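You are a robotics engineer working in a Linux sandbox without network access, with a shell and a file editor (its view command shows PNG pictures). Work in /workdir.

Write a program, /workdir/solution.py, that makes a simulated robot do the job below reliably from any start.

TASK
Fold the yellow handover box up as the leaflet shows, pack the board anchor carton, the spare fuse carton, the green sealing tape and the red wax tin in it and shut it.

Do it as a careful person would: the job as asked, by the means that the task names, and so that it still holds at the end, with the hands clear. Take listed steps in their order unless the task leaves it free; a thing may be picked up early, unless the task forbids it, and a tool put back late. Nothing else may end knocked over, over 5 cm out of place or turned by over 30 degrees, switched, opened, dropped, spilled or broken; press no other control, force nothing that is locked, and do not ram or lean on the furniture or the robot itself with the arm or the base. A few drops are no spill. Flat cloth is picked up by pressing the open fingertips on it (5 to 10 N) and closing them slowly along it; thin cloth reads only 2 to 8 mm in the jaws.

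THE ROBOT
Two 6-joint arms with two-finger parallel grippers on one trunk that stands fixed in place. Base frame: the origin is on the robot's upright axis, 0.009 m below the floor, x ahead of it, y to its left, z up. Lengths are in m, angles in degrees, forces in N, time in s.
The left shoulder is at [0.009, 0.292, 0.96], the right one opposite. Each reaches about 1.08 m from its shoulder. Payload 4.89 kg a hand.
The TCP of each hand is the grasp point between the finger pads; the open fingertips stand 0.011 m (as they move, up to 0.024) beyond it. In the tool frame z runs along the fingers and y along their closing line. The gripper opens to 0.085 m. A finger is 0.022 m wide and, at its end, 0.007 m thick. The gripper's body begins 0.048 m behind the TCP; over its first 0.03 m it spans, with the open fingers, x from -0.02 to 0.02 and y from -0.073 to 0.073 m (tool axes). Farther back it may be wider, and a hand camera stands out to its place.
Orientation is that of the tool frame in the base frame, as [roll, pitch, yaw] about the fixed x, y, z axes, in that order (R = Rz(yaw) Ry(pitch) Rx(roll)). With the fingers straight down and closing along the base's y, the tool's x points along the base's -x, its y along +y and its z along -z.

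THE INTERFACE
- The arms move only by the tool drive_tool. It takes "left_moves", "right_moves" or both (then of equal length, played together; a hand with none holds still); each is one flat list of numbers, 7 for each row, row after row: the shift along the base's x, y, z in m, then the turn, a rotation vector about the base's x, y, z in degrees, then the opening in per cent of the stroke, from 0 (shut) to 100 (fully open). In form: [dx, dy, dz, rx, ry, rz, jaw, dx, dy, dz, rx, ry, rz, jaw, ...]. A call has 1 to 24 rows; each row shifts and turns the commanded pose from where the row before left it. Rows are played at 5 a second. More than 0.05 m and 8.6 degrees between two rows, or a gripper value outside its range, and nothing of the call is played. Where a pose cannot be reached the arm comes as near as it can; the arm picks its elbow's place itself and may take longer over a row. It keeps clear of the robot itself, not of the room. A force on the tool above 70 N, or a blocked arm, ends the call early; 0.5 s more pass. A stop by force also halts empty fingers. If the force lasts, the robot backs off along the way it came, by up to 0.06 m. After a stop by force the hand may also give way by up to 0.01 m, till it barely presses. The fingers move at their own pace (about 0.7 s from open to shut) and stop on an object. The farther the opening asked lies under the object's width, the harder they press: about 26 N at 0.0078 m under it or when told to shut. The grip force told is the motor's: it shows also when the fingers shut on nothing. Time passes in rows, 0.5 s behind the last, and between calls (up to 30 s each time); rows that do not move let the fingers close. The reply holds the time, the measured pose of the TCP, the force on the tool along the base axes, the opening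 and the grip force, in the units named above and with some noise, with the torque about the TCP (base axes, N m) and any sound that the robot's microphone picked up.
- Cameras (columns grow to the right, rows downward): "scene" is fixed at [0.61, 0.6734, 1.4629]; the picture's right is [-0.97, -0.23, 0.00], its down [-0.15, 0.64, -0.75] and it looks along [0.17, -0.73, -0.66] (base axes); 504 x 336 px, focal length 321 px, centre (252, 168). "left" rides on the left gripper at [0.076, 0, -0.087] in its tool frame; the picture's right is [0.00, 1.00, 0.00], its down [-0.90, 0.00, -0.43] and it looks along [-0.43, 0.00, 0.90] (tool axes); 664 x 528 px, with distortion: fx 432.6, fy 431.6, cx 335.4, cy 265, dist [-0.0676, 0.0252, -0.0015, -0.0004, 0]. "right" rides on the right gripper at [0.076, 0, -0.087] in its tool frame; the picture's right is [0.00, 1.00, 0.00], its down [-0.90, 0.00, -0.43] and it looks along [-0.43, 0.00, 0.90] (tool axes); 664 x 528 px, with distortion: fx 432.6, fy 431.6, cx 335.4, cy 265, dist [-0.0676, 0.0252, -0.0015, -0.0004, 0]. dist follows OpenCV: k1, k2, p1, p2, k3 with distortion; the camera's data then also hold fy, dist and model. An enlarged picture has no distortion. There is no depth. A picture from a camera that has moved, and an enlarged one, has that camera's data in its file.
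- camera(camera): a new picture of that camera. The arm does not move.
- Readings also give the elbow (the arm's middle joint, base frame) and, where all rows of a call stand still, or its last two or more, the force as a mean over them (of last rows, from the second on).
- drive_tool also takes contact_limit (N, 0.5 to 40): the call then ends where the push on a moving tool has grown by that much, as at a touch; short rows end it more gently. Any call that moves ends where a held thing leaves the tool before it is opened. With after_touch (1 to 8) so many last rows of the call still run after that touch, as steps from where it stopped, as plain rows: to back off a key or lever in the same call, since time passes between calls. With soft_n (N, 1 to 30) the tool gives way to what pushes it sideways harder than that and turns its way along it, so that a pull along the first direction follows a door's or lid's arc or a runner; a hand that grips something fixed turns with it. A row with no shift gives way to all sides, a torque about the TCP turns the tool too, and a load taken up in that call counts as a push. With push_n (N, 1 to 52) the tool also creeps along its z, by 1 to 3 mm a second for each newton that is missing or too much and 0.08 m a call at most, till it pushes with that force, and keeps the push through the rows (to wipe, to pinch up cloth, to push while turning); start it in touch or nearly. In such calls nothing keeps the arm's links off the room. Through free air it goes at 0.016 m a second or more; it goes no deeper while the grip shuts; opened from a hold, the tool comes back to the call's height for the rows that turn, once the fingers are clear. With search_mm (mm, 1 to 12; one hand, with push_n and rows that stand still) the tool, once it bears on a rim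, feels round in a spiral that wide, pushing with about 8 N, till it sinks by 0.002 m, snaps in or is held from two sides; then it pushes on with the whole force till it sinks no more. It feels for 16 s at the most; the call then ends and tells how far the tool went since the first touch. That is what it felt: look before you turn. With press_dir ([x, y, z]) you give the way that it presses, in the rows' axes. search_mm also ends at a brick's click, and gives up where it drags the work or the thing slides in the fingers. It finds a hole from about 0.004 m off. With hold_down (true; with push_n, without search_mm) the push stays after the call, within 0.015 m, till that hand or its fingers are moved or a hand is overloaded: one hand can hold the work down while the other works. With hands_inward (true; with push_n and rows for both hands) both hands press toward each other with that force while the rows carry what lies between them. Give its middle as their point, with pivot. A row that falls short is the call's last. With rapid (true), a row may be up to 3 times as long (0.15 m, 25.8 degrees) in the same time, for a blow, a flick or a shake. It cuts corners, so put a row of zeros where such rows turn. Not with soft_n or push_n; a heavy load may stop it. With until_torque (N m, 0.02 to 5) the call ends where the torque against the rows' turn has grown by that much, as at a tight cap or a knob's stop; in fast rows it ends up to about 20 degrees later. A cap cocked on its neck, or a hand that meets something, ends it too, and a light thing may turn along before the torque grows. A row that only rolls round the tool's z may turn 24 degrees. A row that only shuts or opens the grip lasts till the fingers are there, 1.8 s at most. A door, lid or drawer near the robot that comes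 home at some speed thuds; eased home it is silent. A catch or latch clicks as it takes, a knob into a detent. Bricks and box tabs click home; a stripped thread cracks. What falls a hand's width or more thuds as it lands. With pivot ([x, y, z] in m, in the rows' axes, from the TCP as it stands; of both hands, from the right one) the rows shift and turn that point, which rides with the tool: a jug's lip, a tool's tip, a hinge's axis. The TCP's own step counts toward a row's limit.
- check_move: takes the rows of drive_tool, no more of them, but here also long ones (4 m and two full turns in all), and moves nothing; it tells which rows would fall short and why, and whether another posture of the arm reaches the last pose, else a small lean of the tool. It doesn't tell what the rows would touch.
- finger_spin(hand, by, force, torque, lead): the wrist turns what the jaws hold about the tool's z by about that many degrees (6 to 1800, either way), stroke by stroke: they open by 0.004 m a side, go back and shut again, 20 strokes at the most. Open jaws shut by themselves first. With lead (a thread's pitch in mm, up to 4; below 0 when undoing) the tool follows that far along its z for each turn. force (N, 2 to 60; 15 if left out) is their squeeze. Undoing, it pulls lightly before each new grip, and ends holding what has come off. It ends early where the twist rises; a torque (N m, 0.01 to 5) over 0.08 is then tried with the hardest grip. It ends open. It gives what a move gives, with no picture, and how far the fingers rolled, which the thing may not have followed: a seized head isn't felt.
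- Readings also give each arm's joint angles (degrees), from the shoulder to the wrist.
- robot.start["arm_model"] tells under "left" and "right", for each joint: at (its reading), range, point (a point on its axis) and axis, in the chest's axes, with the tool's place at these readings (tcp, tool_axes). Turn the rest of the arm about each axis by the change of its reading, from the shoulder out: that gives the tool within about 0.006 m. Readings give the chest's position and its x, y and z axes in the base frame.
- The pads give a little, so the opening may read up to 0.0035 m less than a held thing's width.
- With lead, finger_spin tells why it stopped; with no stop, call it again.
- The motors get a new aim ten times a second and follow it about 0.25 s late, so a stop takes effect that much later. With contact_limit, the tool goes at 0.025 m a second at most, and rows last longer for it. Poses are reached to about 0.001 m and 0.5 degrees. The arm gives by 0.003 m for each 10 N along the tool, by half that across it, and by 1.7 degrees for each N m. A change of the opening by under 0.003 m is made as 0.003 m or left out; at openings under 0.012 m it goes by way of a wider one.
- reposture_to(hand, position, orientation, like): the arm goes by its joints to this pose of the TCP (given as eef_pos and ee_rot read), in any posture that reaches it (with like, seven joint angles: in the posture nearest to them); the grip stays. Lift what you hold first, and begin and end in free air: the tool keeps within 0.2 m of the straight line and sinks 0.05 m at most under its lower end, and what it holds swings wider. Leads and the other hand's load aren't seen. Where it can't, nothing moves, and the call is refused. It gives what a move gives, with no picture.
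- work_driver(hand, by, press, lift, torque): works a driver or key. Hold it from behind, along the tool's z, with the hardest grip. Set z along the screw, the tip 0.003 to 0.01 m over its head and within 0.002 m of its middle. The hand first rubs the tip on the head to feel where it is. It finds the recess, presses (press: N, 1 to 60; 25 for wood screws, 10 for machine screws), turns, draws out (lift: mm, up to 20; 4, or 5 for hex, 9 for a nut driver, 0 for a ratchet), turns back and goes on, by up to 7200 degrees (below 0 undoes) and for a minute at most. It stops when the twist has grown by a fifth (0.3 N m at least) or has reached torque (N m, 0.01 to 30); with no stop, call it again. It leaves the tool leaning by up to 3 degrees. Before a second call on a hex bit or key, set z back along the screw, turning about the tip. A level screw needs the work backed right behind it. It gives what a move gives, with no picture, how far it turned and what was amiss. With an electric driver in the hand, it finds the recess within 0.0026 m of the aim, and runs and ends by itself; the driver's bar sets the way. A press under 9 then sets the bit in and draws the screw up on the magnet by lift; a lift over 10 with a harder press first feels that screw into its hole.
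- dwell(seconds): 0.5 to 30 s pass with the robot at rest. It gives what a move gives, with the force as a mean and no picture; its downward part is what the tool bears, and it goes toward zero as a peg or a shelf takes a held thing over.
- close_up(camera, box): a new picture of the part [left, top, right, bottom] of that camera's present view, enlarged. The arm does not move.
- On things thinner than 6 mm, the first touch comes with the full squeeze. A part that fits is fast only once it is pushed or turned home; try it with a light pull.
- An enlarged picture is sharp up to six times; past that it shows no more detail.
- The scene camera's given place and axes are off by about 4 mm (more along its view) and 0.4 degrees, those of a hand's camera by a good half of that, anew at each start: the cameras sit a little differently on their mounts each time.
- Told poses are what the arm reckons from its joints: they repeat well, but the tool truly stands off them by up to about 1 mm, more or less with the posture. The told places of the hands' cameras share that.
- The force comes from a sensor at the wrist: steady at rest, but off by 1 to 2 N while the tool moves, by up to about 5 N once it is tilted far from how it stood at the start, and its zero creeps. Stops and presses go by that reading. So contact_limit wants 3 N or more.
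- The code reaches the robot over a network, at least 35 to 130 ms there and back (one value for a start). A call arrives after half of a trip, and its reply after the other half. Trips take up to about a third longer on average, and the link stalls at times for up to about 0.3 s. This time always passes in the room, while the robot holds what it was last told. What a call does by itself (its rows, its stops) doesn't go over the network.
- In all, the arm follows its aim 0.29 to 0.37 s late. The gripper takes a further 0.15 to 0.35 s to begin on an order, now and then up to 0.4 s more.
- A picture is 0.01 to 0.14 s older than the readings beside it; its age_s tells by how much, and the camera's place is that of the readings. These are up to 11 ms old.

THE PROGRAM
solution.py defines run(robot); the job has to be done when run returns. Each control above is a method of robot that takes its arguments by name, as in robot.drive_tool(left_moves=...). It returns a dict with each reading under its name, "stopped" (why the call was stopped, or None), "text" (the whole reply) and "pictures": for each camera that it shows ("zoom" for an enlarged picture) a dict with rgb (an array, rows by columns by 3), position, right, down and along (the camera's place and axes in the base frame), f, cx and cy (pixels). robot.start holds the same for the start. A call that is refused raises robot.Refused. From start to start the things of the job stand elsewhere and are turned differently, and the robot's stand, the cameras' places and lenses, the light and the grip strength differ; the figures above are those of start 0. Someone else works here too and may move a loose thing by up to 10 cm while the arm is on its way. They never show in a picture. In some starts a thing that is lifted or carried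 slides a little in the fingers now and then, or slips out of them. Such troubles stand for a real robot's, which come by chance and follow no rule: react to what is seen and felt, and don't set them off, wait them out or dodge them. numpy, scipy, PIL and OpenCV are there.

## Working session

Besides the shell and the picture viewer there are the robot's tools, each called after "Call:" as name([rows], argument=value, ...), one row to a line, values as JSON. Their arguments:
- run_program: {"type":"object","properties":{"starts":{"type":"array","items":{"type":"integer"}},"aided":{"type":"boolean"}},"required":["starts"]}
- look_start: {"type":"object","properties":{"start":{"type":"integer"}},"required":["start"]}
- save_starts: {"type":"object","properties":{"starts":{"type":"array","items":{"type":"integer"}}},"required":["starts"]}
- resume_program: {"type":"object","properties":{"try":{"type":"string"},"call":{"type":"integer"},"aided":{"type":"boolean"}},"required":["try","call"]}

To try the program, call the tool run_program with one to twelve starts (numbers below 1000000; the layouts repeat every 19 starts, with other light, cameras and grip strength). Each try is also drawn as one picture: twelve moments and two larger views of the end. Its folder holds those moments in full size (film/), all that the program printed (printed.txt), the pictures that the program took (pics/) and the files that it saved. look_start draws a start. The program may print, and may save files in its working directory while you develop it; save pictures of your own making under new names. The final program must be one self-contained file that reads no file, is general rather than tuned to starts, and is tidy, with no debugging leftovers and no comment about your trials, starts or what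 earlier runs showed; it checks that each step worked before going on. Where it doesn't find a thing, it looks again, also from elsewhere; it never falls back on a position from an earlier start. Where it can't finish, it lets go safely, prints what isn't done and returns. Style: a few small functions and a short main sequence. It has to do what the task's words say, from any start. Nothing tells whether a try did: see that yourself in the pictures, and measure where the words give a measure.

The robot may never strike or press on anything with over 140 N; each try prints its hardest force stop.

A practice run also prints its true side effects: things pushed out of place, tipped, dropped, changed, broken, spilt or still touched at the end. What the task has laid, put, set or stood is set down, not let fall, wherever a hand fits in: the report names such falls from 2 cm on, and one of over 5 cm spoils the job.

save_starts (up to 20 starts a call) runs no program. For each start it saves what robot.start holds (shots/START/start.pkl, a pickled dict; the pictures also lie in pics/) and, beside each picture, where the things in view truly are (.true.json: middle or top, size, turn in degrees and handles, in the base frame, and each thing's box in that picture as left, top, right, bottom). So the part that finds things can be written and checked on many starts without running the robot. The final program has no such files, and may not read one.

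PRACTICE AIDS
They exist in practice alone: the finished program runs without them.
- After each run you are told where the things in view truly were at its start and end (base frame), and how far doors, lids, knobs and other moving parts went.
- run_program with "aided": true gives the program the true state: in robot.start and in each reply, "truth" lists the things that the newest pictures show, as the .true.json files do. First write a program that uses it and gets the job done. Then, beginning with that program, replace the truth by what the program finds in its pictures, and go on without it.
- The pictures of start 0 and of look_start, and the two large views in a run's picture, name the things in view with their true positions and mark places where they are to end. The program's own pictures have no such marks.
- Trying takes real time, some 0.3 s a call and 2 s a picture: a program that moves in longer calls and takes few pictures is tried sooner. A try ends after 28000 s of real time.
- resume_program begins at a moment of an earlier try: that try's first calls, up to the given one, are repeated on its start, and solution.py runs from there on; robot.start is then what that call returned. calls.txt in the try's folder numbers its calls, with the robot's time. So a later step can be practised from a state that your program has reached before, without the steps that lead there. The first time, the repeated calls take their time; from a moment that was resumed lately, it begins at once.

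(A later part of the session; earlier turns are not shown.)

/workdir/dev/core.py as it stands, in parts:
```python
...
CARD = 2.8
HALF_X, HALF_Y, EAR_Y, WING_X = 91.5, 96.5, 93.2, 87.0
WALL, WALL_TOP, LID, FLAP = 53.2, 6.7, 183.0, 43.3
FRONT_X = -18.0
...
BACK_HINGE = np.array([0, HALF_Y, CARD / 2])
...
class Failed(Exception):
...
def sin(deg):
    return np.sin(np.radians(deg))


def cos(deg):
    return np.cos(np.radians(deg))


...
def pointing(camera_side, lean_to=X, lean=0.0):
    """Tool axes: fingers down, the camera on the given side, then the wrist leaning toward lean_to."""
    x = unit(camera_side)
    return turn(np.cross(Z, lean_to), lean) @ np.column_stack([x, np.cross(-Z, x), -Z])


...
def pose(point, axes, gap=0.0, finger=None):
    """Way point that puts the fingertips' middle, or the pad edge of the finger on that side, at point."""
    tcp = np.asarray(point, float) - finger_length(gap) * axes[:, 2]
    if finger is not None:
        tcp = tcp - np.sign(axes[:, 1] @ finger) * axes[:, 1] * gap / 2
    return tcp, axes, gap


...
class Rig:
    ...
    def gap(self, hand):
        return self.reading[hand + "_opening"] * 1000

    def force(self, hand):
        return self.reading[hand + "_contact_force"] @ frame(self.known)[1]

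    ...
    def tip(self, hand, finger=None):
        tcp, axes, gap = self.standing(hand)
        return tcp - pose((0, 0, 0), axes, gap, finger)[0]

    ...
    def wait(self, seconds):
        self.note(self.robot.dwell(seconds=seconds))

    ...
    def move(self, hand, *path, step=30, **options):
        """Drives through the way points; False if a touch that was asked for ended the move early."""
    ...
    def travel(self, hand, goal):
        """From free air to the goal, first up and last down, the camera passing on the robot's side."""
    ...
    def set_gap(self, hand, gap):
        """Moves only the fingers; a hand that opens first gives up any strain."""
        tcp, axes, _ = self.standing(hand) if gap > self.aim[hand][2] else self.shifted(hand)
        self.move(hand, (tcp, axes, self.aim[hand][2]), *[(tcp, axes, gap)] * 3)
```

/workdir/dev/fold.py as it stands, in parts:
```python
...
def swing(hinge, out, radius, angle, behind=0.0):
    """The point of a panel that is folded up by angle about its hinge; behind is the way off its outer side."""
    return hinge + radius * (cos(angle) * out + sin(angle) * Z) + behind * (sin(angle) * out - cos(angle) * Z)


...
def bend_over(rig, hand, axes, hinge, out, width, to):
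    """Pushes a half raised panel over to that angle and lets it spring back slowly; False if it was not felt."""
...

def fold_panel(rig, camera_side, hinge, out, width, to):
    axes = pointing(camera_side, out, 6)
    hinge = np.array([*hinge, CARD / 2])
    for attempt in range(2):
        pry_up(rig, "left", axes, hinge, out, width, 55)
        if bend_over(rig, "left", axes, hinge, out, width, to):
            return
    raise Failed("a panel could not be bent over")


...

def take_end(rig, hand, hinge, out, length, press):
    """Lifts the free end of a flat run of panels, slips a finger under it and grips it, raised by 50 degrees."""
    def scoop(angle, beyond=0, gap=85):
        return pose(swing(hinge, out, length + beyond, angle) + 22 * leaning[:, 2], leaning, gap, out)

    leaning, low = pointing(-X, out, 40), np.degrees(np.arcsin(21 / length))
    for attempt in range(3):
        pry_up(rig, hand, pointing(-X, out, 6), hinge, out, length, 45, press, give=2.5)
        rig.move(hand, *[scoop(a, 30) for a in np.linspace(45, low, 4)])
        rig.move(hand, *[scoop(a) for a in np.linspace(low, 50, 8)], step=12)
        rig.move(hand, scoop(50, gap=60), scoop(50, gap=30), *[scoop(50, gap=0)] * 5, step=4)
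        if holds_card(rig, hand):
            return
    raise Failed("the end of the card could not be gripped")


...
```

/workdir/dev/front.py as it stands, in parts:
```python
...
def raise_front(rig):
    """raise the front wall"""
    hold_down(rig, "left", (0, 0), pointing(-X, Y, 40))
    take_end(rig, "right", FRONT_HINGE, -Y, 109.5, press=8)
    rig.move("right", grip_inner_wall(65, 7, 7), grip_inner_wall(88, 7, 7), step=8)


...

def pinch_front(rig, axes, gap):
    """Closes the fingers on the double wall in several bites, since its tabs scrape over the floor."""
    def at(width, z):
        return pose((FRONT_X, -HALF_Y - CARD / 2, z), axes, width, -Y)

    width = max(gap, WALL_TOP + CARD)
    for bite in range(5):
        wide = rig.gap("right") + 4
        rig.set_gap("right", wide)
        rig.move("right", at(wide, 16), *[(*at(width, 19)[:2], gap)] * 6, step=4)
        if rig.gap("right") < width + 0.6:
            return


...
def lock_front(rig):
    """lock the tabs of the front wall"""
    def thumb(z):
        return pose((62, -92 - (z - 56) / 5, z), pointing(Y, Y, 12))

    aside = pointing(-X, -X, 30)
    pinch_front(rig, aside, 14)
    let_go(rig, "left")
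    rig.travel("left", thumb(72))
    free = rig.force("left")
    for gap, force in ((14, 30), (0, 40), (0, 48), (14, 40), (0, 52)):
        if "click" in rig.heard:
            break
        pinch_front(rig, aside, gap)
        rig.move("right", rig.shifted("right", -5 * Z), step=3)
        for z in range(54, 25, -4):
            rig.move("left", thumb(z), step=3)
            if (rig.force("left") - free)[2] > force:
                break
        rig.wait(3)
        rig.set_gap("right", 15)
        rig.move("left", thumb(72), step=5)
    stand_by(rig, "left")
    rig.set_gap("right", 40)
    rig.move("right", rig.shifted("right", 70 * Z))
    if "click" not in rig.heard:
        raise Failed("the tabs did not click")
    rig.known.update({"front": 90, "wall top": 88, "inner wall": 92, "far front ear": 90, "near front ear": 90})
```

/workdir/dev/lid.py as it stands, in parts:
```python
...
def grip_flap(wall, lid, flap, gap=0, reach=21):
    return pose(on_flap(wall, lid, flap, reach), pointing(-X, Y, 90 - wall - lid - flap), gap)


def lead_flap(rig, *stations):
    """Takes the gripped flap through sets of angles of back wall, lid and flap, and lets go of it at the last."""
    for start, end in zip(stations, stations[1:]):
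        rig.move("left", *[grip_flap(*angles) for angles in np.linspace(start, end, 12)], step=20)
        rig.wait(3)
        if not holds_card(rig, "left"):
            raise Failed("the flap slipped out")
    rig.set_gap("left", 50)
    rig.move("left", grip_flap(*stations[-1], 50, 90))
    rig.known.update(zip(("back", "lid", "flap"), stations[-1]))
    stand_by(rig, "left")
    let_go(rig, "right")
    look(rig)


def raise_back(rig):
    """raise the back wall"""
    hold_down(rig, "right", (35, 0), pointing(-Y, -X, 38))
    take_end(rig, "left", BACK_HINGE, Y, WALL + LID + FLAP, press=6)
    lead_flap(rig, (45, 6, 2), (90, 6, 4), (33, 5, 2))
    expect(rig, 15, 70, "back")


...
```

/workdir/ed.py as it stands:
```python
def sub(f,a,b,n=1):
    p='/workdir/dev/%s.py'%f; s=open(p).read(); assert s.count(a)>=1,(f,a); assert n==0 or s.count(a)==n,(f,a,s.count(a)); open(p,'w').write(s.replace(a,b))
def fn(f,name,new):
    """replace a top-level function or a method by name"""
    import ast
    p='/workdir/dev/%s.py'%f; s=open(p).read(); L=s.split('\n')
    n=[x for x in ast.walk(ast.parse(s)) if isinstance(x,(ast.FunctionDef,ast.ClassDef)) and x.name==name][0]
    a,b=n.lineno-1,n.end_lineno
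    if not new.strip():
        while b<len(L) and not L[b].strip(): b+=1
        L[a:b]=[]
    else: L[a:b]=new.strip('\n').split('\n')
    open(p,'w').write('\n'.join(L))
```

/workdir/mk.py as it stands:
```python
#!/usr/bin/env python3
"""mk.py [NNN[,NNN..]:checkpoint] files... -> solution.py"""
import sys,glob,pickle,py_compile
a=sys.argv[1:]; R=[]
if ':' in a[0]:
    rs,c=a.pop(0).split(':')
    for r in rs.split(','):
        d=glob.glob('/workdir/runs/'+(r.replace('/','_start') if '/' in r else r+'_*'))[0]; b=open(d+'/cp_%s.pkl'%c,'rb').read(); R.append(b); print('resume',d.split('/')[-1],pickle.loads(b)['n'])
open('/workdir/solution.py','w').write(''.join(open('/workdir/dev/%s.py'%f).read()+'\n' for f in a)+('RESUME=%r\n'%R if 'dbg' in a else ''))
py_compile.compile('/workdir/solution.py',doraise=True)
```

```bash
cd /workdir && for s in 7 5; do echo "== $s"; grep -E 'FIT|SHIFT' runs/038_start$s/log.txt | cut -c1-66 | head -12; done;  ./sec 038/7 raise_front | tail -22;  ./sec 038/7 roll_front; ./sec 038/7 lock_front; ./sec 038/7 raise_back | tail -n +9 | head -32
```

```text
== 7
3 FIT 1.00 733.0,183.4,745.8 9.3 err -3.9,-4.0,7.9 y-0.7 
34 FIT 0.92 736.5,187.8,736.1 9.9 err 0.5,-0.3,-1.8 y-0.1 
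42 FIT 0.92 736.5,187.8,737.5 9.9 err 0.5,-0.3,-0.4 y-0.1 
55 FIT 0.91 736.7,187.9,737.5 10.0 err 0.6,-0.2,-0.4 y0.0 
SHIFT 0,0,0 reach [99, 132, 22, 54] edge [106, 95, 174]
67 FIT 0.95 736.4,188.8,737.5 10.0 err 0.6,0.9,-0.4 y0.4 
109 FIT 0.99 737.8,187.9,737.5 9.6 err 0.9,0.5,-0.4 y0.2 rs=94/91 
136 FIT 0.94 737.6,187.1,737.5 9.7 err 1.2,-0.1,-0.4 y0.7 rs=90/89
147 FIT 0.99 737.3,187.5,737.5 9.7 err 1.0,0.3,-0.4 y0.3 rs=90/89 
175 FIT 0.93 738.8,187.1,737.5 9.4 err 0.8,-0.4,-0.4 y0.4 rs=89/88
187 FIT 0.91 739.6,186.5,737.5 8.9 err 1.7,-1.2,-0.4 y-0.1 rs=91/8
289 FIT 0.98 738.9,188.6,737.5 9.4 err 2.0,-0.1,-0.4 y0.4 fw=92/90
== 5
3 FIT 1.00 757.7,384.7,765.9 28.7 err -5.2,5.6,12.0 y-0.4 
34 FIT 0.90 764.5,382.3,752.0 29.2 err -0.5,0.2,-1.9 y0.2 
42 FIT 0.89 764.4,382.3,753.8 29.2 err -0.6,0.3,-0.5 y0.2 
59 FIT 0.93 764.4,382.2,753.8 29.3 err -0.6,0.2,-0.5 y0.3 
SHIFT -125,-85,0 reach [179, 229, 68, 25] edge [88, 28, 183]
75 FIT 0.93 710.4,269.9,753.8 25.4 err -0.7,-0.2,-0.5 y0.4 
SHIFT -20,-10,0 reach [172, 217, 71, 26] edge [81, 32, 171]
91 FIT 0.93 701.0,257.2,753.8 24.8 err -0.6,0.4,-0.5 y-0.2 
SHIFT 0,0,0 reach [167, 211, 68, 20] edge [85, 37, 174]
103 FIT 0.94 701.0,257.4,753.8 24.8 err -0.7,0.8,-0.1 y0.3 
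145 FIT 0.98 702.6,257.6,753.8 24.6 err -0.2,0.5,-0.1 y0.2 rs=93/9
172 FIT 0.95 702.2,257.2,753.8 24.5 err -0.4,0.3,-0.5 y0.5 rs=88/8
197 R -16.6,-153.0,45.8 g85.6 F -1.2,-7.7,1.9 | -1.7,1.2,0.4 y0.1 fw=10 iw=12 wt=13 
198 R -16.7,-146.6,57.2 g85.6 F 0.5,-6.0,1.0 | -1.7,1.2,0.4 y0.1 fw=15 iw=14 wt=15 
199 R -17.1,-136.9,67.8 g85.2 F -0.2,0.3,-0.7 | -1.7,1.2,0.4 y0.1 fw=1 iw=-2 wt=3 
201 R -17.9,-171.6,74.4 g85.2 F -0.7,0.5,0.0 | -1.7,1.2,0.4 y0.1  
202 R -17.3,-170.9,11.7 g85.2 F -0.1,0.8,-0.5 | -1.7,1.2,0.4 y0.1  
203 R -17.6,-171.5,4.1 g85.6 F -0.3,-0.2,5.8 | -1.7,1.2,0.4 y0.1  
204 R -17.3,-164.0,3.9 g85.6 F -1.4,-10.7,4.8 | -1.7,1.2,0.4 y0.1  
205 R -17.3,-163.9,3.9 g85.6 F -1.3,-11.2,3.9 | -1.6,1.4,0.4 y0.1  
206 R -17.4,-163.3,10.3 g85.6 F -0.1,-10.2,0.5 | -1.6,1.4,0.4 y0.1 fw=2 iw=0 wt=5 
207 R -17.3,-161.5,21.8 g85.6 F 0.1,-8.9,0.9 | -1.6,1.4,0.4 y0.1 fw=4 iw=4 wt=9 
208 R -17.4,-157.4,33.2 g85.6 F -1.6,-9.5,2.3 | -1.6,1.4,0.4 y0.1 fw=6 iw=9 wt=15 
209 R -17.2,-152.1,45.7 g85.6 F -1.8,-6.8,1.4 | -1.6,1.4,0.4 y0.1 fw=11 iw=10 wt=16 
210 R -17.5,-145.2,56.9 g85.2 F -1.8,-5.6,1.4 | -1.6,1.4,0.4 y0.1 fw=16 iw=12 wt=19 
211 R -17.3,-136.5,66.4 g85.6 F -1.3,-4.5,0.8 | -1.6,1.4,0.4 y0.1 fw=19 iw=14 wt=25 
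212 R -17.2,-127.8,74.6 g85.2 F 0.3,-4.4,1.6 | -1.6,1.4,0.4 y0.1 fw=24 wt=28 
214 R -16.9,-138.9,88.5 g85.2 F -0.1,0.2,-0.7 | -1.6,1.4,0.4 y0.1 fw=6 iw=-0 ls=88 wt=11 
215 R -17.2,-187.2,37.9 g85.2 F -1.5,-0.5,2.3 | -1.6,1.4,0.4 y0.1  
216 R -17.7,-121.1,95.2 g85.2 F -2.0,-3.5,2.2 | -1.6,1.4,0.4 y0.1 fw=39 iw=5 lfe=82 ls=87 rfe=82 rs=87 wt=20 
217 R -16.7,-155.2,67.7 g2.8 F -1.5,-4.2,2.7 | -1.6,1.4,0.4 y0.1 fw=46 iw=-3 ls=85 rs=85 wt=9 
218 R -17.1,-94.5,89.4 g2.8 F 1.3,-2.8,2.7 | -1.6,1.4,0.4 y0.1 fw=84 iw=2 lfe=89 rfe=89 rs=84 wt=16 
219 wait fw=85 
== checkpoint raise_front 219 t=392
220 R -16.7,-150.5,34.1 g2.8 F 3.1,3.1,3.2 | -1.6,1.4,0.4 y0.1 fw=0 iw=68 lfe=81 rfe=81 wt=30 
221 wait fw=1 iw=71 wt=26 
222 R -16.9,-115.2,84.7 g2.8 F 1.7,-3.8,0.5 | -1.6,1.4,0.4 y0.1 fw=65 iw=25 lfe=85 ls=84 rfe=85 wt=11 
223 wait fw=65 
224 R -16.9,-149.8,63.0 g2.8 F 0.3,1.0,0.5 | -1.6,1.4,0.4 y0.1 fw=31 iw=38 lfe=81 rfe=81 wt=14 
225 R -16.1,-150.6,63.1 g30.0 F -0.2,0.5,0.6 | -1.6,1.4,0.4 y0.1 fw=27 
226 R -16.6,-150.6,102.7 g30.0 F -0.4,-0.2,-0.3 | -1.6,1.4,0.4 y0.1  
227 R -17.0,-193.0,56.3 g52.0 F -1.6,-1.1,2.5 | -1.6,1.4,0.4 y0.1  
228 R -17.2,-81.2,59.2 g52.4 F -2.4,-4.1,4.9 | -1.6,1.4,0.4 y0.1 fw=84 iw=52 lfe=89 rfe=89 rs=83 wt=20 
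229 R -17.1,-78.4,51.8 g46.4 F -0.5,-0.7,3.9 | -1.6,1.4,0.4 y0.1 fw=90 iw=63 lfe=92 rfe=92 wt=25 
230 R -17.3,-78.5,44.0 g42.8 F 0.1,0.1,4.0 | -1.6,1.4,0.4 y0.1 iw=78 wt=30 
231 R -17.3,-80.1,36.5 g36.0 F 0.7,-0.3,5.8 | -1.6,1.4,0.4 y0.1 iw=97 lfe=92 
232 R -17.4,-84.2,32.3 g28.0 F -2.9,2.1,13.4 | -1.6,1.4,0.4 y0.1 fw=89 iw=110 lfe=90 ls=85 rfe=90 rs=85 
233 R -17.1,-83.4,32.1 g32.8 F -0.1,3.4,1.6 | -1.6,1.4,0.4 y0.1 iw=111 wt=25 
234 R -17.5,-90.0,17.4 g15.2 F 0.5,2.7,1.0 | -1.6,1.4,0.4 y0.1 fw=90 iw=122 ls=87 rs=87 wt=47 !! row 13 (right hand): the held thing left the tool
235 R -17.7,-90.1,17.5 g15.2 F 2.9,4.4,-2.6 | -1.6,1.4,0.4 y0.1  
236 R -17.8,-90.0,17.9 g19.2 F -0.5,2.7,1.6 | -1.6,1.4,0.4 y0.1 iw=121 wt=45 
237 R -18.0,-90.3,16.8 g14.4 F 1.0,1.7,-0.6 | -1.6,1.4,0.4 y0.1 iw=122 wt=49 
== checkpoint roll_front 238 t=437
239 R -17.8,-90.4,17.3 g18.0 F -0.1,2.1,1.2 | -1.6,1.4,0.4 y0.1 iw=121 wt=48 
240 R -18.2,-90.7,19.4 g14.8 F 0.8,1.5,-1.2 | -1.6,1.4,0.4 y0.1 wt=51 !! row 10 (right hand): the held thing left the tool
241 R -18.2,-90.6,19.4 g14.8 F 0.7,1.7,-1.2 | -1.6,1.4,0.4 y0.1  
242 R -18.0,-90.8,20.0 g18.8 F 1.6,1.3,0.9 | -1.6,1.4,0.4 y0.1 iw=120 wt=49 
243 R -18.2,-90.4,18.0 g14.8 F -0.1,1.5,-0.7 | -1.6,1.4,0.4 y0.1 iw=122 wt=50 
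244 R -17.9,-90.3,18.9 g18.8 F 0.2,1.5,-1.4 | -1.6,1.4,0.4 y0.1 iw=120 wt=48 
245 R -17.4,-90.4,18.0 g14.8 F 2.8,2.5,-0.2 | -1.6,1.4,0.4 y0.1 iw=122 wt=49 
246 R -17.4,-90.7,18.5 g18.8 F 1.6,1.7,1.1 | -1.6,1.4,0.4 y0.1 iw=120 
247 R -18.6,-90.1,16.6 g14.8 F 1.7,2.5,-1.7 | -1.7,1.2,0.4 y0.1 iw=122 
248 R -18.6,-89.5,17.3 g18.8 F 2.1,1.1,1.6 | -1.7,1.2,0.4 y0.1 iw=120 wt=48 
249 R -18.2,-90.3,18.5 g14.8 F -0.2,0.9,-3.4 | -1.7,1.2,0.4 y0.1 iw=122 wt=50 
250 L -0.9,0.8,5.5 g0.0 F 2.8,1.3,36.7 | -1.1,1.1,0.4 y0.2  
251 L -5.3,0.4,88.2 g0.0 F 1.1,1.1,-0.4 | -1.5,0.7,0.4 y0.6  
253 L 62.4,-96.0,72.9 g0.0 F -0.1,0.3,0.6 | -1.7,0.8,0.4 y0.4  
254 R -17.5,-90.6,18.4 g19.2 F 1.6,-0.3,1.8 | -1.8,-0.8,0.4 y0.4 iw=120 wt=47 
255 R -17.7,-90.4,18.7 g14.0 F 0.3,-1.3,-1.1 | -2.8,1.9,1.1 y1.0 iw=122 wt=51 
256 R -17.9,-90.3,16.9 g13.6 F 0.3,-1.9,4.2 | -3.3,2.0,0.4 y0.6  
257 L 61.6,-93.6,60.1 g0.0 F -3.5,-0.6,11.5 | -3.3,2.0,0.4 y0.6 iw=121 wt=53 
258 L 61.8,-92.6,59.0 g0.0 F -4.5,-1.3,16.6 | -3.1,2.0,0.4 y0.7 iw=110 wt=65 
259 L 61.9,-92.4,58.6 g0.0 F -5.1,-0.8,23.6 | -3.1,2.0,0.4 y0.7 iw=107 ls=88 rs=88 wt=69 
260 L 61.9,-92.3,58.5 g0.0 F -7.7,-2.0,29.5 | -3.1,2.2,0.4 y0.9  
261 L 61.9,-92.3,58.4 g0.0 F -8.2,-4.8,36.2 | -2.9,2.2,0.4 y0.9  
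263 R -18.5,-90.5,14.4 g16.0 F 1.6,-1.0,-0.8 | -2.9,2.4,0.4 y0.8 wt=69 
264 L 62.4,-96.0,72.5 g0.0 F 1.0,0.5,0.1 | -3.1,2.0,0.4 y1.0 fw=90 iw=111 wt=62 
265 R -17.3,-89.4,13.5 g18.8 F 1.2,-0.4,0.7 | -2.7,0.9,0.4 y1.0 iw=110 wt=59 
266 R -18.3,-92.4,19.0 g9.2 F 1.0,-1.4,-1.5 | -1.7,2.0,5.8 y-0.2 bw=-1 fw=90 iw=119 wt=61 
267 R -18.2,-92.3,13.9 g9.2 F 1.3,-0.8,-1.0 | -1.5,2.0,0.8 y-0.1  
268 L 62.2,-93.8,59.4 g0.0 F -1.3,-2.3,11.8 | -2.1,2.0,0.4 y-0.1 bw=-0 
269 L 62.2,-93.8,59.3 g0.0 F -3.2,-1.6,16.8 | -2.1,2.0,0.4 y-0.1  
270 L 62.2,-93.8,59.2 g0.0 F -4.1,-3.9,23.9 | -2.1,2.0,0.4 y-0.1  
271 L 62.3,-93.7,59.1 g0.0 F -7.2,-4.9,32.0 | -2.1,2.0,0.4 y-0.1 iw=118 
272 L 62.3,-93.7,59.1 g0.0 F -6.6,-5.9,38.7 | -2.1,2.2,0.4 y0.1 wt=62 
273 L 62.3,-93.6,59.0 g0.0 F -9.6,-7.3,45.6 | -1.9,2.2,0.4 y0.2 iw=117 
274 wait iw=116 wt=63 
275 R -17.7,-91.5,13.3 g14.8 F 2.3,-1.7,-1.2 | -1.7,2.2,0.4 y0.2 iw=86 ls=90 rs=90 wt=94 !! heard: click, click
276 L 61.0,-95.7,72.2 g0.0 F 0.1,0.1,0.3 | -2.1,2.2,0.4 y0.1 fw=90 wt=93 
278 L -69.3,256.6,229.2 g85.2 F 1.0,0.0,0.5 | -2.1,2.2,0.4 y0.1  
279 R -17.1,-90.7,13.9 g40.0 F 0.9,-1.2,-0.6 | -2.1,2.2,0.4 y0.1  
280 R -18.0,-91.1,83.9 g40.0 F 2.0,-1.1,-0.8 | -2.1,2.2,0.4 y0.1  
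== checkpoint lock_front 281 t=518
317 FIT 0.97 727.1,168.5,737.5 8.6 err 1.4,0.5,-0.4 y0.3 fw=92/90 wt=90/93 iw=92/87 rs=91/90 rbe=81/81 rfe=90/90 ls=89/90 lbe=80/80 lfe=90/90
319 L 0.8,340.7,73.9 g85.2 F 0.1,-0.0,0.9 | -1.4,-0.5,0.4 y-0.3  
320 L 0.7,340.7,11.0 g85.2 F 0.6,0.5,0.4 | -1.4,-0.4,0.4 y-0.3  
321 L 0.9,341.6,4.1 g85.6 F -2.3,2.4,7.4 | -1.4,-0.4,0.4 y-0.3  
322 L 1.6,334.0,4.3 g85.6 F -0.4,5.3,6.9 | -1.4,-0.4,0.4 y-0.3  
323 L 1.7,333.9,4.4 g85.6 F -1.9,6.1,5.6 | -1.1,-0.5,0.4 y-0.4  
324 L 1.4,333.0,22.4 g85.6 F 1.1,8.1,1.0 | -1.0,-0.7,0.4 y-0.6 l=3 lf=1 
325 L 1.1,329.1,51.2 g85.6 F 0.0,6.9,1.0 | -1.2,-1.2,0.4 y-0.4 l=7 lf=2 
326 L 1.3,320.4,84.3 g85.6 F 0.9,5.2,1.3 | -1.2,-1.1,0.4 y-0.4 bw=6 l=12 lf=4 
327 L 1.0,307.6,115.6 g85.6 F -0.5,7.3,2.4 | -1.2,-1.1,0.4 y-0.4 bw=9 l=17 
328 L 0.8,291.4,145.3 g85.2 F 0.6,3.5,1.4 | -1.2,-1.1,0.4 y-0.4 bw=12 l=22 
329 L 0.6,270.8,172.0 g85.2 F 1.1,2.6,1.0 | -1.2,-1.1,0.4 y-0.4 bw=13 l=29 
331 L 0.7,340.5,74.8 g85.2 F 0.3,-0.1,1.0 | -1.2,-1.1,0.4 y-0.4 bw=0 lf=1 
332 L 0.5,339.9,11.3 g85.2 F 0.1,0.3,0.2 | -1.2,-1.2,0.4 y-0.4 l=5 
333 L 0.5,341.5,3.5 g85.6 F -2.8,1.5,6.9 | -1.2,-1.2,0.4 y-0.4 l=2 
334 L 0.7,332.7,4.0 g85.6 F -0.9,6.2,5.4 | -1.2,-1.2,0.4 y-0.4  
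335 L 0.8,332.4,4.1 g85.6 F 1.1,8.9,3.5 | -1.2,-1.2,0.4 y-0.4  
336 L 0.6,330.8,23.5 g85.6 F 0.9,8.2,1.5 | -1.2,-1.2,0.4 y-0.4 l=7 
337 L 0.4,325.8,51.3 g85.6 F 2.6,6.7,1.3 | -1.2,-1.2,0.4 y-0.4 l=14 
338 L 0.3,316.2,83.8 g85.2 F 0.0,4.1,1.0 | -1.2,-1.2,0.4 y-0.4 l=19 
339 L 0.2,302.1,114.2 g85.2 F -0.2,3.9,1.1 | -1.2,-1.2,0.4 y-0.4 l=25 
340 L 0.3,285.1,143.2 g85.2 F 0.0,2.3,0.6 | -1.2,-1.1,0.4 y-0.4 bw=9 l=28 lf=2 
342 L -0.3,340.1,74.2 g85.2 F 0.1,0.1,0.5 | -1.2,-1.2,0.4 y-0.4 l=6 lf=1 
343 L -0.3,340.8,11.4 g85.2 F 0.6,0.0,1.1 | -1.2,-1.2,0.4 y-0.4 l=5 
344 L -0.0,340.6,4.3 g85.6 F -1.5,0.9,6.9 | -1.2,-1.2,0.4 y-0.4 l=2 
345 L 0.2,332.2,4.2 g85.6 F -1.3,7.9,5.3 | -1.2,-1.2,0.4 y-0.4  
346 L 0.3,331.9,4.3 g85.6 F -0.8,13.2,3.1 | -0.9,-1.2,0.4 y-0.4  
347 L 0.1,330.4,22.8 g85.6 F 1.1,9.8,1.8 | -0.9,-1.2,0.4 y-0.4 l=8 lf=-1 
348 L -0.1,325.2,51.7 g85.6 F 1.9,7.6,2.0 | -1.0,-1.5,0.4 y-0.5 l=15 
349 L -0.3,315.4,83.0 g85.2 F 1.6,4.3,1.1 | -1.0,-1.5,0.4 y-0.5 l=21 lf=0 
350 L -0.3,301.5,113.0 g85.2 F -1.3,4.9,1.7 | -1.0,-1.5,0.4 y-0.5 l=27 lf=2 
351 L -0.3,284.3,141.4 g85.2 F -0.2,3.1,1.5 | -1.1,-1.3,0.4 y-0.4 bw=8 l=30 
```

```bash
cd /workdir && python3 - <<'E'
from ed import *
fn('fold','pry_up','''
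def pry_up(rig, hand, axes, hinge, out, width, to, press, sag=0.0):
    """Lifts a flat panel by pressing one pad against its edge and going along that edge's arc; False if it slips off."""
    def at(radius, angle=0, up=0.0):
        return pose(swing(hinge, out, radius - sag * (angle / to) ** 2, angle) + (up - CARD / 2) * Z, axes, 85, out)

    rig.travel(hand, at(width + 7, up=70))
    rig.move(hand, at(width + 7, up=7))
    free = rig.force(hand)
    rig.move(hand, at(width + 7, up=-2.5), step=3)
    level = rig.tip(hand, out)[2]
    rig.move(hand, at(width + 7, up=level - 2), at(width - 0.45 * press, up=level - 2), step=3)
    radius = (rig.tip(hand, out) - hinge) @ out - 0.45 * press
    rig.move(hand, at(radius, up=level - 1))
    for angle in (4, *np.linspace(10, to, 6)):
        rig.move(hand, at(radius, angle - 3, level - 0.5), at(radius, angle, level - 0.5), step=max(3, width / 40))
        pressure = (rig.force(hand) - free) @ (cos(angle) * out + sin(angle) * Z)
        radius -= np.clip((press * cos(angle) - pressure) * 0.25, -1.5, 1.5)
    rig.wait(2)
    rig.move(hand, at(width + 12, to), step=4)
    return pressure > 2
''')
fn('fold','fold_panel','''
def fold_panel(rig, camera_side, hinge, out, width, to):
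    panel = pointing(camera_side, out, 6), np.array([*hinge, CARD / 2]), out, width
    for press in (10, 12, 14, 12):
        if pry_up(rig, "left", *panel, 55, press) and bend_over(rig, "left", *panel, to):
            return
    raise Failed("a panel could not be folded")
''')
sub('fold','''    for attempt in range(3):
        pry_up(rig, hand, pointing(-X, out, 6), hinge, out, length, 45, press, give=2.5)''','''    for press in (8, 10, 9, 11):
        pry_up(rig, hand, pointing(-X, out, 6), hinge, out, length, 45, press, sag=10)''')
sub('fold','def take_end(rig, hand, hinge, out, length, press):','def take_end(rig, hand, hinge, out, length):')
sub('front',', 109.5, press=8)',', 109.5)')
sub('lid',', press=6)',')')
sub('front','if rig.gap("right") < width + 0.6:','if rig.gap("right") < max(gap + 1.6, width + 0.6):')
E
./sec 038/5 roll_front; ./sec 038/5 lock_front | grep -v ' L ' | cut -c1-130; ./mk.py 038/7:place_tray core see plan items hold fold front lid pack dbg y2
```

```text
256 R -18.1,-148.3,38.8 g4.4 F -1.1,4.0,9.1 | -0.1,1.0,0.1 y-0.1 fw=-0 iw=16 lfe=81 rfe=81 wt=79 
258 R -18.1,-113.2,84.8 g3.2 F 2.0,-3.0,1.4 | -0.1,1.0,0.1 y-0.1 fw=62 iw=1 lfe=85 ls=84 rfe=85 rs=84 wt=39 
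260 R -18.0,-148.7,62.0 g2.7 F 1.4,1.8,-0.5 | -0.1,1.0,0.1 y-0.1 fw=26 iw=5 lfe=81 rfe=81 wt=52 
261 R -18.0,-148.3,62.1 g30.0 F 0.1,0.8,0.1 | -0.1,1.0,0.1 y-0.1 fw=24 wt=44 
262 R -18.4,-148.0,102.5 g30.0 F 1.1,0.3,-0.2 | -0.1,1.0,0.1 y-0.1  
263 R -18.3,-192.0,57.1 g51.2 F 1.7,-0.6,1.0 | -0.1,1.0,0.1 y-0.1  
264 R -18.7,-80.5,59.6 g52.0 F 1.7,-3.7,2.5 | -0.1,1.0,0.1 y-0.1 fw=86 iw=7 lfe=89 rfe=90 wt=58 
265 R -19.0,-76.1,52.2 g46.0 F -0.1,-0.8,2.0 | -0.1,1.0,0.1 y-0.1 fw=91 iw=10 lfe=98 ls=86 rfe=98 rs=86 wt=70 
266 R -19.0,-76.6,44.0 g42.8 F -0.2,0.2,3.3 | -0.1,1.0,0.1 y-0.1 fw=90 iw=14 lfe=94 ls=89 rfe=94 rs=89 wt=87 
267 R -18.4,-79.4,37.1 g36.0 F 0.6,0.6,6.4 | -0.1,1.0,0.1 y-0.1 iw=21 lfe=90 ls=90 rfe=90 rs=90 wt=98 
268 R -18.7,-83.3,27.6 g28.1 F 0.3,1.4,6.9 | -0.1,1.0,0.1 y-0.1 iw=45 
269 R -19.5,-81.8,28.1 g32.0 F 1.2,1.0,4.2 | -0.1,1.0,0.1 y-0.1 iw=41 wt=97 
270 R -19.0,-87.1,17.1 g20.8 F 1.5,5.1,-1.5 | -0.1,1.0,0.1 y-0.1 fw=89 iw=74 wt=89 
271 R -20.7,-85.6,16.4 g25.2 F 0.3,2.6,0.8 | -0.1,1.0,0.1 y-0.1 iw=69 
272 R -19.7,-88.0,16.4 g19.6 F 0.6,5.3,-1.9 | -0.1,1.0,0.1 y-0.1 iw=81 wt=84 
273 R -21.1,-87.1,15.5 g24.4 F -0.2,2.7,0.3 | -0.1,1.0,0.1 y-0.1 iw=76 
274 R -19.4,-88.5,16.9 g18.4 F 1.1,5.3,0.4 | -0.1,1.0,0.1 y-0.1 iw=85 wt=81 
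275 R -21.0,-87.1,15.8 g23.2 F 0.0,3.0,0.1 | -0.1,1.0,0.1 y-0.1 iw=80 wt=82 
276 R -20.0,-88.8,15.8 g17.6 F -2.2,3.9,-3.4 | -0.1,1.0,0.1 y-0.1 iw=90 wt=79 
277 R -21.2,-87.9,15.2 g22.4 F 1.5,3.1,0.5 | -0.1,1.0,0.1 y-0.1 iw=83 wt=81 
278 R -19.6,-89.2,15.9 g17.2 F -0.5,3.6,0.2 | -0.1,1.0,0.1 y-0.1 iw=91 wt=78 
== checkpoint roll_front 279 t=536
280 R -20.9,-88.4,15.0 g22.0 F 0.9,2.3,1.6 | -0.1,1.0,0.1 y-0.1 iw=85 wt=80 
281 R -19.2,-89.2,16.2 g17.2 F 2.0,5.5,0.0 | -0.2,0.8,0.1 y0.0 iw=95 wt=75 
282 R -20.2,-88.2,16.0 g21.6 F 1.7,2.3,1.6 | -0.2,0.8,0.1 y0.0 iw=88 wt=78 
283 R -19.5,-89.5,16.0 g16.8 F 2.1,5.3,0.2 | -0.2,0.8,0.1 y0.0 iw=96 wt=75 
284 R -20.8,-89.0,14.7 g21.6 F 1.3,3.9,-0.2 | -0.2,0.8,0.1 y0.0 iw=89 wt=79 
285 R -19.4,-89.3,16.9 g17.2 F 1.3,6.9,0.5 | -0.2,0.8,0.1 y0.0 iw=94 wt=76 
286 R -20.7,-88.5,15.8 g21.2 F 1.7,3.5,0.7 | -0.2,0.8,0.1 y0.0 iw=90 wt=78 
287 R -20.1,-89.3,15.9 g17.2 F 1.2,6.5,-0.1 | -0.2,0.8,0.1 y0.0 iw=95 wt=75 
288 R -21.4,-89.2,14.7 g22.0 F 1.5,2.9,1.1 | -0.2,0.8,0.1 y0.0 iw=91 wt=77 
289 R -19.5,-89.5,15.8 g16.4 F 1.4,6.4,-0.5 | -0.2,0.8,0.1 y0.0 iw=97 wt=74 
294 R -19.8,-90.8,16.2 g21.6 F 0.4,2.0,0.1 | -0.9,-2.8,0.8 y0.5 iw=89 wt=76 
295 R -19.4,-90.9,18.4 g15.9 F 1.0,2.1,-0.6 | -0.6,-0.5,1.8 y0.6 t1 iw=98 rbe=81 wt=74 
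296 R -20.5,-91.0,17.7 g20.4 F 0.5,2.4,0.1 | -1.6,-1.8,0.1 y0.3 iw=91 wt=75 
297 R -19.7,-90.7,18.4 g16.8 F 1.6,1.8,0.0 | -1.1,-0.3,1.1 y0.6 t1 iw=96 
298 R -20.9,-90.6,17.4 g20.4 F 0.2,1.3,-0.1 | -2.0,-1.6,0.5 y0.2 iw=88 wt=79 
299 R -19.3,-90.9,18.4 g16.4 F 0.8,2.2,0.9 | -0.7,-0.4,1.1 y0.5 iw=97 wt=74 
300 R -20.4,-90.8,17.6 g21.2 F 1.2,2.9,1.3 | -1.6,-2.3,0.5 y0.5 iw=89 wt=76 
301 R -19.6,-91.3,18.8 g15.9 F 0.5,2.1,-0.1 | -1.2,-0.5,1.5 y0.6 t1 iw=98 wt=74 
302 R -20.6,-91.1,18.2 g20.4 F 0.7,1.8,1.0 | -2.1,-2.0,0.1 y0.4 iw=88 wt=78 
303 R -19.0,-90.8,18.9 g16.8 F 0.7,1.6,0.6 | -0.6,-0.5,1.1 y0.6 t1 iw=96 wt=75 
304 R -18.8,-90.9,17.1 g16.8 F -0.0,1.7,6.2 | -0.6,-0.5,0.1 y0.6  
311 R -18.8,-90.7,17.1 g16.8 F 7.0,3.0,0.6 | -0.6,-0.5,0.1 y0.6  
313 R -20.8,-90.3,17.1 g20.0 F 1.5,1.1,0.2 | -2.0,-1.6,0.5 y0.2 iw=88 wt=79 
314 R -19.7,-93.6,18.3 g9.6 F 0.1,2.4,-0.3 | -0.8,0.0,1.5 y0.3 fw=90 iw=109 wt=71 
315 R -19.5,-93.7,16.3 g9.2 F -1.3,1.7,5.1 | -0.4,-0.2,0.5 y0.1  
324 R -20.8,-94.0,13.6 g14.4 F 0.1,1.6,0.2 | -0.4,-0.2,0.5 y0.1  
328 R -21.6,-93.6,12.9 g40.4 F 0.6,1.6,1.0 | -0.4,-0.2,0.5 y0.1  
329 R -21.6,-93.7,82.7 g40.4 F 0.2,2.2,-0.2 | -0.4,-0.2,0.5 y0.1  
== checkpoint lock_front 330 t=644
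resume 038_start7 306
```

```bash
cd /workdir && python3 - <<'E'
from ed import *
fn('front','pinch_front','''
def pinch_front(rig, axes, gap):
    """Takes a new, deep grip on the double wall."""
    def at(width, z):
        return pose((FRONT_X, -HALF_Y - CARD / 2, z), axes, width, -Y)

    wide = rig.gap("right") + 4
    rig.set_gap("right", wide)
    rig.move("right", at(wide, 15), *[(*at(max(gap, WALL_TOP + CARD), 17)[:2], gap)] * 6, step=4)
''')
sub('front','pinch_front(rig, aside, 14)','pinch_front(rig, aside, 16)')
sub('front','((14, 30), (0, 40), (0, 48), (14, 40), (0, 52))','((16, 30), (0, 40), (0, 46), (0, 46), (18, 40), (0, 52), (0, 52))')
sub('front','rig.set_gap("right", 15)','rig.set_gap("right", rig.gap("right") + 5)')
E
./mk.py 038/7:place_tray core see plan items hold fold front lid pack dbg y2
```

```text
resume 038_start7 306
```

Call:
resume_program(try="038_start7", call=306, aided=true)

```text
start 7: the program ran to its end; ended at 650 s after 50 calls; force stops 0; side effects: none; picture: runs/039_start7/film.png
truly, at the start (base frame, m): yellow handover box middle [0.736, 0.188, 0.739], turned 10.0 degrees; board anchor carton middle [0.86, -0.182, 0.76], turned -172.0 degrees; yellow handover box inside top [0.735, 0.189, 0.741], turned 10.0 degrees; spare fuse carton middle [0.942, -0.078, 0.76], turned -166.0 degrees; green sealing tape middle [0.844, -0.097, 0.759], turned -169.0 degrees; red wax tin middle [0.958, -0.163, 0.76], turned -169.0 degrees; yellow handover box lid middle [0.695, 0.426, 0.739], turned to 0.0 degrees (shut 90.0, open 0.0); yellow handover box back wall middle [0.715, 0.309, 0.739], turned to -0.0 degrees (shut 90.0, open 0.0); yellow handover box left lid wing middle [0.588, 0.411, 0.739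], turned to 0.0 degrees (shut 90.0, open 0.0); yellow handover box left back ear middle [0.599, 0.289, 0.739], turned to 0.0 degrees (shut 90.0, open 0.0); yellow handover box right lid wing middle [0.801, 0.447, 0.739], turned to 0.0 degrees (shut 90.0, open 0.0); yellow handover box lid flap middle [0.676, 0.537, 0.739], turned to 0.0 degrees (shut 90.0, open 0.0); yellow handover box right back ear middle [0.831, 0.328, 0.739], turned to 0.0 degrees (shut 90.0, open 0.0); yellow handover box left front ear middle [0.64, 0.047, 0.739], turned to -0.0 degrees (shut 90.0, open 0.0); yellow handover box left side middle [0.619, 0.168, 0.739], turned to 0.0 degrees (shut 90.0, open 0.0); yellow handover box inner wall middle [0.766, 0.008, 0.739], turned to -0.0 degrees (shut 90.0, open 0.0)
truly, at the end (base frame, m): yellow handover box middle [0.726, 0.167, 0.739], turned 8.0 degrees; board anchor carton middle [0.86, -0.182, 0.76], turned -172.0 degrees; yellow handover box inside top [0.726, 0.169, 0.741], turned 8.0 degrees; spare fuse carton middle [0.942, -0.078, 0.76], turned -166.0 degrees; green sealing tape middle [0.844, -0.097, 0.759], turned -169.0 degrees; red wax tin middle [0.958, -0.163, 0.76], turned -169.0 degrees; yellow handover box wall top middle [0.739, 0.075, 0.793], turned to 85.0 degrees (shut 90.0, open 0.0); yellow handover box left front ear middle [0.677, 0.066, 0.766], turned to 89.8 degrees (shut 90.0, open 0.0); yellow handover box front wall middle [0.74, 0.072, 0.766], turned to 89.5 degrees (shut 90.0, open 0.0); yellow handover box inner wall middle [0.739, 0.079, 0.767], turned to 94.2 degrees (shut 90.0, open 0.0); yellow handover box left lid wing middle [0.586, 0.383, 0.792], turned to 0.0 degrees (shut 90.0, open 0.0); yellow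 handover box left side middle [0.635, 0.154, 0.766], turned to 88.9 degrees (shut 90.0, open 0.0); spares board middle [0.901, -0.13, 0.744], turned -169.0 degrees; yellow handover box lid flap middle [0.679, 0.494, 0.844], turned to -0.3 degrees (shut 90.0, open 0.0); yellow handover box right side middle [0.817, 0.18, 0.766], turned to 88.9 degrees (shut 90.0, open 0.0); yellow handover box lid middle [0.693, 0.395, 0.79], turned to 20.7 degrees (shut 90.0, open 0.0)
truly, parts that move: yellow handover box lid turns from 90 (shut) to 0 (open) degrees: 0 at the start, 0 to 39.6 on the way, 20.7 at the end; yellow handover box back wall turns from 90 (shut) to 0 (open) degrees: -0 at the start, -0.8 to 56 on the way, 7.7 at the end; yellow handover box left lid wing turns from 90 (shut) to 0 (open) degrees: 0 at the start, 0 to 0 on the way, 0 at the end; yellow handover box left back ear turns from 90 (shut) to 0 (open) degrees: 0 at the start, -77.5 to 139.5 on the way, 80.5 at the end; yellow handover box right lid wing turns from 90 (shut) to 0 (open) degrees: 0 at the start, 0 to 0 on the way, 0 at the end; yellow handover box lid flap turns from 90 (shut) to 0 (open) degrees: 0 at the start, -6.5 to 6 on the way, -0.3 at the end; yellow handover box right back ear turns from 90 (shut) to 0 (open) degrees: 0 at the start, -72.6 to 140.4 on the way, 81.1 at the end; yellow handover box left front ear turns from 90 (shut) to 0 (open) degrees: -0 at the start, -77.5 to 140.6 on the way, 89.8 at the end
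FAILED raise_back Failed('the back stands at 11 degrees')
```

```bash
cd /workdir && ./sec 039/7 raise_back 200 | tail -n +12
```

```text
321 L 0.6,340.2,10.6 g85.2 F 0.5,0.4,0.8 | -1.3,-0.1,0.4 y-0.4  
322 L 0.6,341.2,4.0 g85.6 F -2.1,1.3,6.9 | -1.3,-0.1,0.4 y-0.4  
323 L 1.1,333.9,4.2 g85.6 F -0.4,10.1,7.1 | -1.3,-0.1,0.4 y-0.4  
324 L 1.1,333.9,4.3 g85.6 F -0.1,9.1,5.5 | -1.3,-0.1,0.4 y-0.4  
325 L 0.8,333.0,22.7 g85.6 F 1.1,8.2,0.8 | -1.4,-0.8,0.4 y-0.3 l=3 lf=1 
326 L 0.4,328.8,50.7 g85.6 F 1.9,9.4,1.9 | -1.4,-0.8,0.4 y-0.3 l=9 lf=5 
327 L 0.5,320.2,84.1 g85.6 F 0.2,8.2,2.3 | -1.4,-0.8,0.4 y-0.3 l=13 
328 L 0.2,306.8,115.3 g85.6 F -0.1,7.0,2.7 | -1.4,-0.8,0.4 y-0.3 l=21 lf=6 
329 L 0.3,288.6,143.3 g85.6 F -1.3,5.4,2.7 | -1.4,-0.8,0.4 y-0.3 l=32 
330 L 0.4,266.9,169.4 g85.2 F -1.0,3.1,2.5 | -1.4,-0.8,0.4 y-0.3 l=40 
331 L 0.0,242.2,191.3 g85.2 F 1.5,3.1,2.4 | -1.4,-0.7,0.4 y-0.4 bw=5 
332 wait lf=5 
333 L 1.0,252.7,203.4 g85.2 F 0.4,-0.3,0.4 | -1.4,-0.7,0.4 y-0.4 bw=0 
334 L 0.4,358.1,34.7 g85.2 F 1.2,0.8,0.4 | -1.4,-0.7,0.4 y-0.4 lf=1 
335 L 0.7,228.5,225.4 g85.2 F 0.7,1.5,-0.6 | -1.4,-0.7,0.4 y-0.4 bw=12 
336 L 1.1,261.3,197.8 g3.2 F -0.3,1.8,0.2 | -1.4,-0.7,0.4 y-0.4 bw=11 lf=-6 
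337 L 0.1,72.0,256.9 g3.2 F -2.3,0.3,0.0 | -1.1,-0.6,0.4 y-0.5 bw=56 iw=94 lbe=87 ls=89 lf=-4 rbe=87 rs=89 wt=85 
339 L 2.2,302.3,158.4 g3.2 F 3.3,3.2,2.1 | -0.9,-0.6,0.4 y-0.5 bw=2 lf=-5 rbe=81 
340 wait bw=1 
341 L 3.5,303.6,160.0 g50.4 F 1.3,1.5,-0.1 | -1.2,-0.8,0.4 y-0.4 bw=11 lf=-0 
342 L 1.1,352.7,201.6 g50.4 F 1.4,1.4,-0.4 | -1.2,-0.8,0.4 y-0.4 bw=8 
344 L -245.0,230.2,289.3 g85.2 F 0.4,0.6,-0.1 | -1.2,-0.8,0.4 y-0.4 lbe=80 
345 R 34.7,-0.7,7.3 g0.0 F 2.7,-1.6,-0.4 | -1.2,-0.8,0.4 y-0.4  
346 R 34.8,-0.7,107.2 g0.0 F 1.8,-1.7,-0.6 | -1.2,-0.8,0.4 y-0.4  
348 L -245.8,230.5,290.8 g85.2 F 0.3,0.4,0.3 | -1.2,-0.8,0.4 y-0.4  
350 R -70.2,-207.0,229.4 g85.2 F 0.2,0.3,0.8 | -1.1,-0.9,0.4 y-0.4  
354 FIT 0.99 728.2,167.2,737.5 8.6 err 2.1,-0.2,-0.4 y0.3 fw=90/90 wt=90/85 iw=92/94 bw=11/8 l=16/40 lf=3/-0 rs=90/89 rbe=81/81 rfe=90/90 ls=91/89 lbe=80/80 lfe=90/90
FAILED raise_back Failed('the back stands at 11 degrees')
```

```bash
cd /workdir && python3 - <<'E'
from ed import *
sub('lid','def lead_flap(rig, *stations):','def lead_flap(rig, *stations, reach=21):')
sub('lid','grip_flap(*angles) for angles in np.linspace(start, end, 12)','grip_flap(*angles, 0, reach) for angles in np.linspace(start, end, 12)')
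sub('lid','''    lead_flap(rig, (45, 6, 2), (90, 6, 4), (33, 5, 2))
''','''    rig.move("left", grip_flap(50, 0, 0, reach=40), step=2, contact_limit=7)
    reach = np.linalg.norm(rig.tip("left") - BACK_HINGE) - WALL - LID
    lead_flap(rig, (42, 10, 0), (90, 15, 0), (36, 6, 0), reach=reach + 4)
''')
E
./mk.py 038/7:place_tray core see plan items hold fold front lid pack dbg y2
```

```text
resume 038_start7 306
```

Call:
resume_program(try="038_start7", call=306, aided=true)

```text
start 7: the program ran to its end; ended at 1075 s after 287 calls; force stops 0; side effects: spares roll is still touched; picture: runs/040_start7/film.png
truly, at the start (base frame, m): yellow handover box middle [0.736, 0.188, 0.739], turned 10.0 degrees; board anchor carton middle [0.86, -0.182, 0.76], turned -172.0 degrees; yellow handover box inside top [0.735, 0.189, 0.741], turned 10.0 degrees; spare fuse carton middle [0.942, -0.078, 0.76], turned -166.0 degrees; green sealing tape middle [0.844, -0.097, 0.759], turned -169.0 degrees; red wax tin middle [0.958, -0.163, 0.76], turned -169.0 degrees; yellow handover box lid middle [0.695, 0.426, 0.739], turned to 0.0 degrees (shut 90.0, open 0.0); yellow handover box back wall middle [0.715, 0.309, 0.739], turned to -0.0 degrees (shut 90.0, open 0.0); yellow handover box left lid wing middle [0.588, 0.411, 0.739], turned to 0.0 degrees (shut 90.0, open 0.0); yellow handover box left back ear middle [0.599, 0.289, 0.739], turned to 0.0 degrees (shut 90.0, open 0.0); yellow handover box right lid wing middle [0.801, 0.447, 0.739], turned to 0.0 degrees (shut 90.0, open 0.0); yellow handover box lid flap middle [0.676, 0.537, 0.739], turned to 0.0 degrees (shut 90.0, open 0.0); yellow handover box right back ear middle [0.831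, 0.328, 0.739], turned to 0.0 degrees (shut 90.0, open 0.0); yellow handover box left front ear middle [0.64, 0.047, 0.739], turned to -0.0 degrees (shut 90.0, open 0.0); yellow handover box left side middle [0.619, 0.168, 0.739], turned to 0.0 degrees (shut 90.0, open 0.0); yellow handover box inner wall middle [0.766, 0.008, 0.739], turned to -0.0 degrees (shut 90.0, open 0.0)
truly, at the end (base frame, m): yellow handover box middle [0.646, 0.299, 0.739], turned 25.0 degrees; board anchor carton middle [0.629, 0.254, 0.751], turned -156.0 degrees; yellow handover box inside top [0.645, 0.301, 0.741], turned 25.0 degrees; spare fuse carton middle [0.748, 0.205, 0.748], turned -172.0 degrees; green sealing tape middle [0.696, 0.287, 0.75], turned -168.0 degrees; red wax tin middle [0.591, 0.321, 0.751], turned 149.0 degrees; yellow handover box wall top middle [0.685, 0.214, 0.793], turned to 79.1 degrees (shut 90.0, open 0.0); yellow handover box front wall middle [0.687, 0.211, 0.766], turned to 89.6 degrees (shut 90.0, open 0.0); yellow handover box inner wall middle [0.684, 0.218, 0.768], turned to 100.0 degrees (shut 90.0, open 0.0); yellow handover box right side middle [0.73, 0.338, 0.766], turned to 88.6 degrees (shut 90.0, open 0.0); yellow handover box left side middle [0.562, 0.261, 0.766], turned to 88.9 degrees (shut 90.0, open 0.0); yellow handover box right back ear middle [0.663, 0.413, 0.767], turned to 83.3 degrees (shut 90.0, open 0.0); yellow handover box left back ear middle [0.549, 0.36, 0.766], turned to 83.7 degrees (shut 90.0, open 0.0); yellow handover box back wall middle [0.596, 0.407, 0.754], turned to 32.0 degrees (shut 90.0, open 0.0); yellow handover box left lid wing middle [0.505, 0.405, 0.864], turned to 97.7 degrees (shut 90.0, open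 0.0); yellow handover box lid flap middle [0.565, 0.476, 0.958], turned to 49.8 degrees (shut 90.0, open 0.0)
truly, parts that move: yellow handover box lid turns from 90 (shut) to 0 (open) degrees: 0 at the start, 0 to 78.5 on the way, 37.6 at the end; yellow handover box back wall turns from 90 (shut) to 0 (open) degrees: -0 at the start, -0 to 78.2 on the way, 32 at the end; yellow handover box left lid wing turns from 90 (shut) to 0 (open) degrees: 0 at the start, 0 to 168.4 on the way, 97.7 at the end; yellow handover box left back ear turns from 90 (shut) to 0 (open) degrees: 0 at the start, 0 to 88.6 on the way, 83.7 at the end; yellow handover box right lid wing turns from 90 (shut) to 0 (open) degrees: 0 at the start, 0 to 168.1 on the way, 97.7 at the end; yellow handover box lid flap turns from 90 (shut) to 0 (open) degrees: 0 at the start, -7.1 to 91.6 on the way, 49.8 at the end; yellow handover box right back ear turns from 90 (shut) to 0 (open) degrees: 0 at the start, 0 to 88.6 on the way, 83.3 at the end; yellow handover box left front ear turns from 90 (shut) to 0 (open) degrees: -0 at the start, -0 to 89.9 on the way, 89.6 at the end
FAILED shut_lid Failed('the left hand does not reach')
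```

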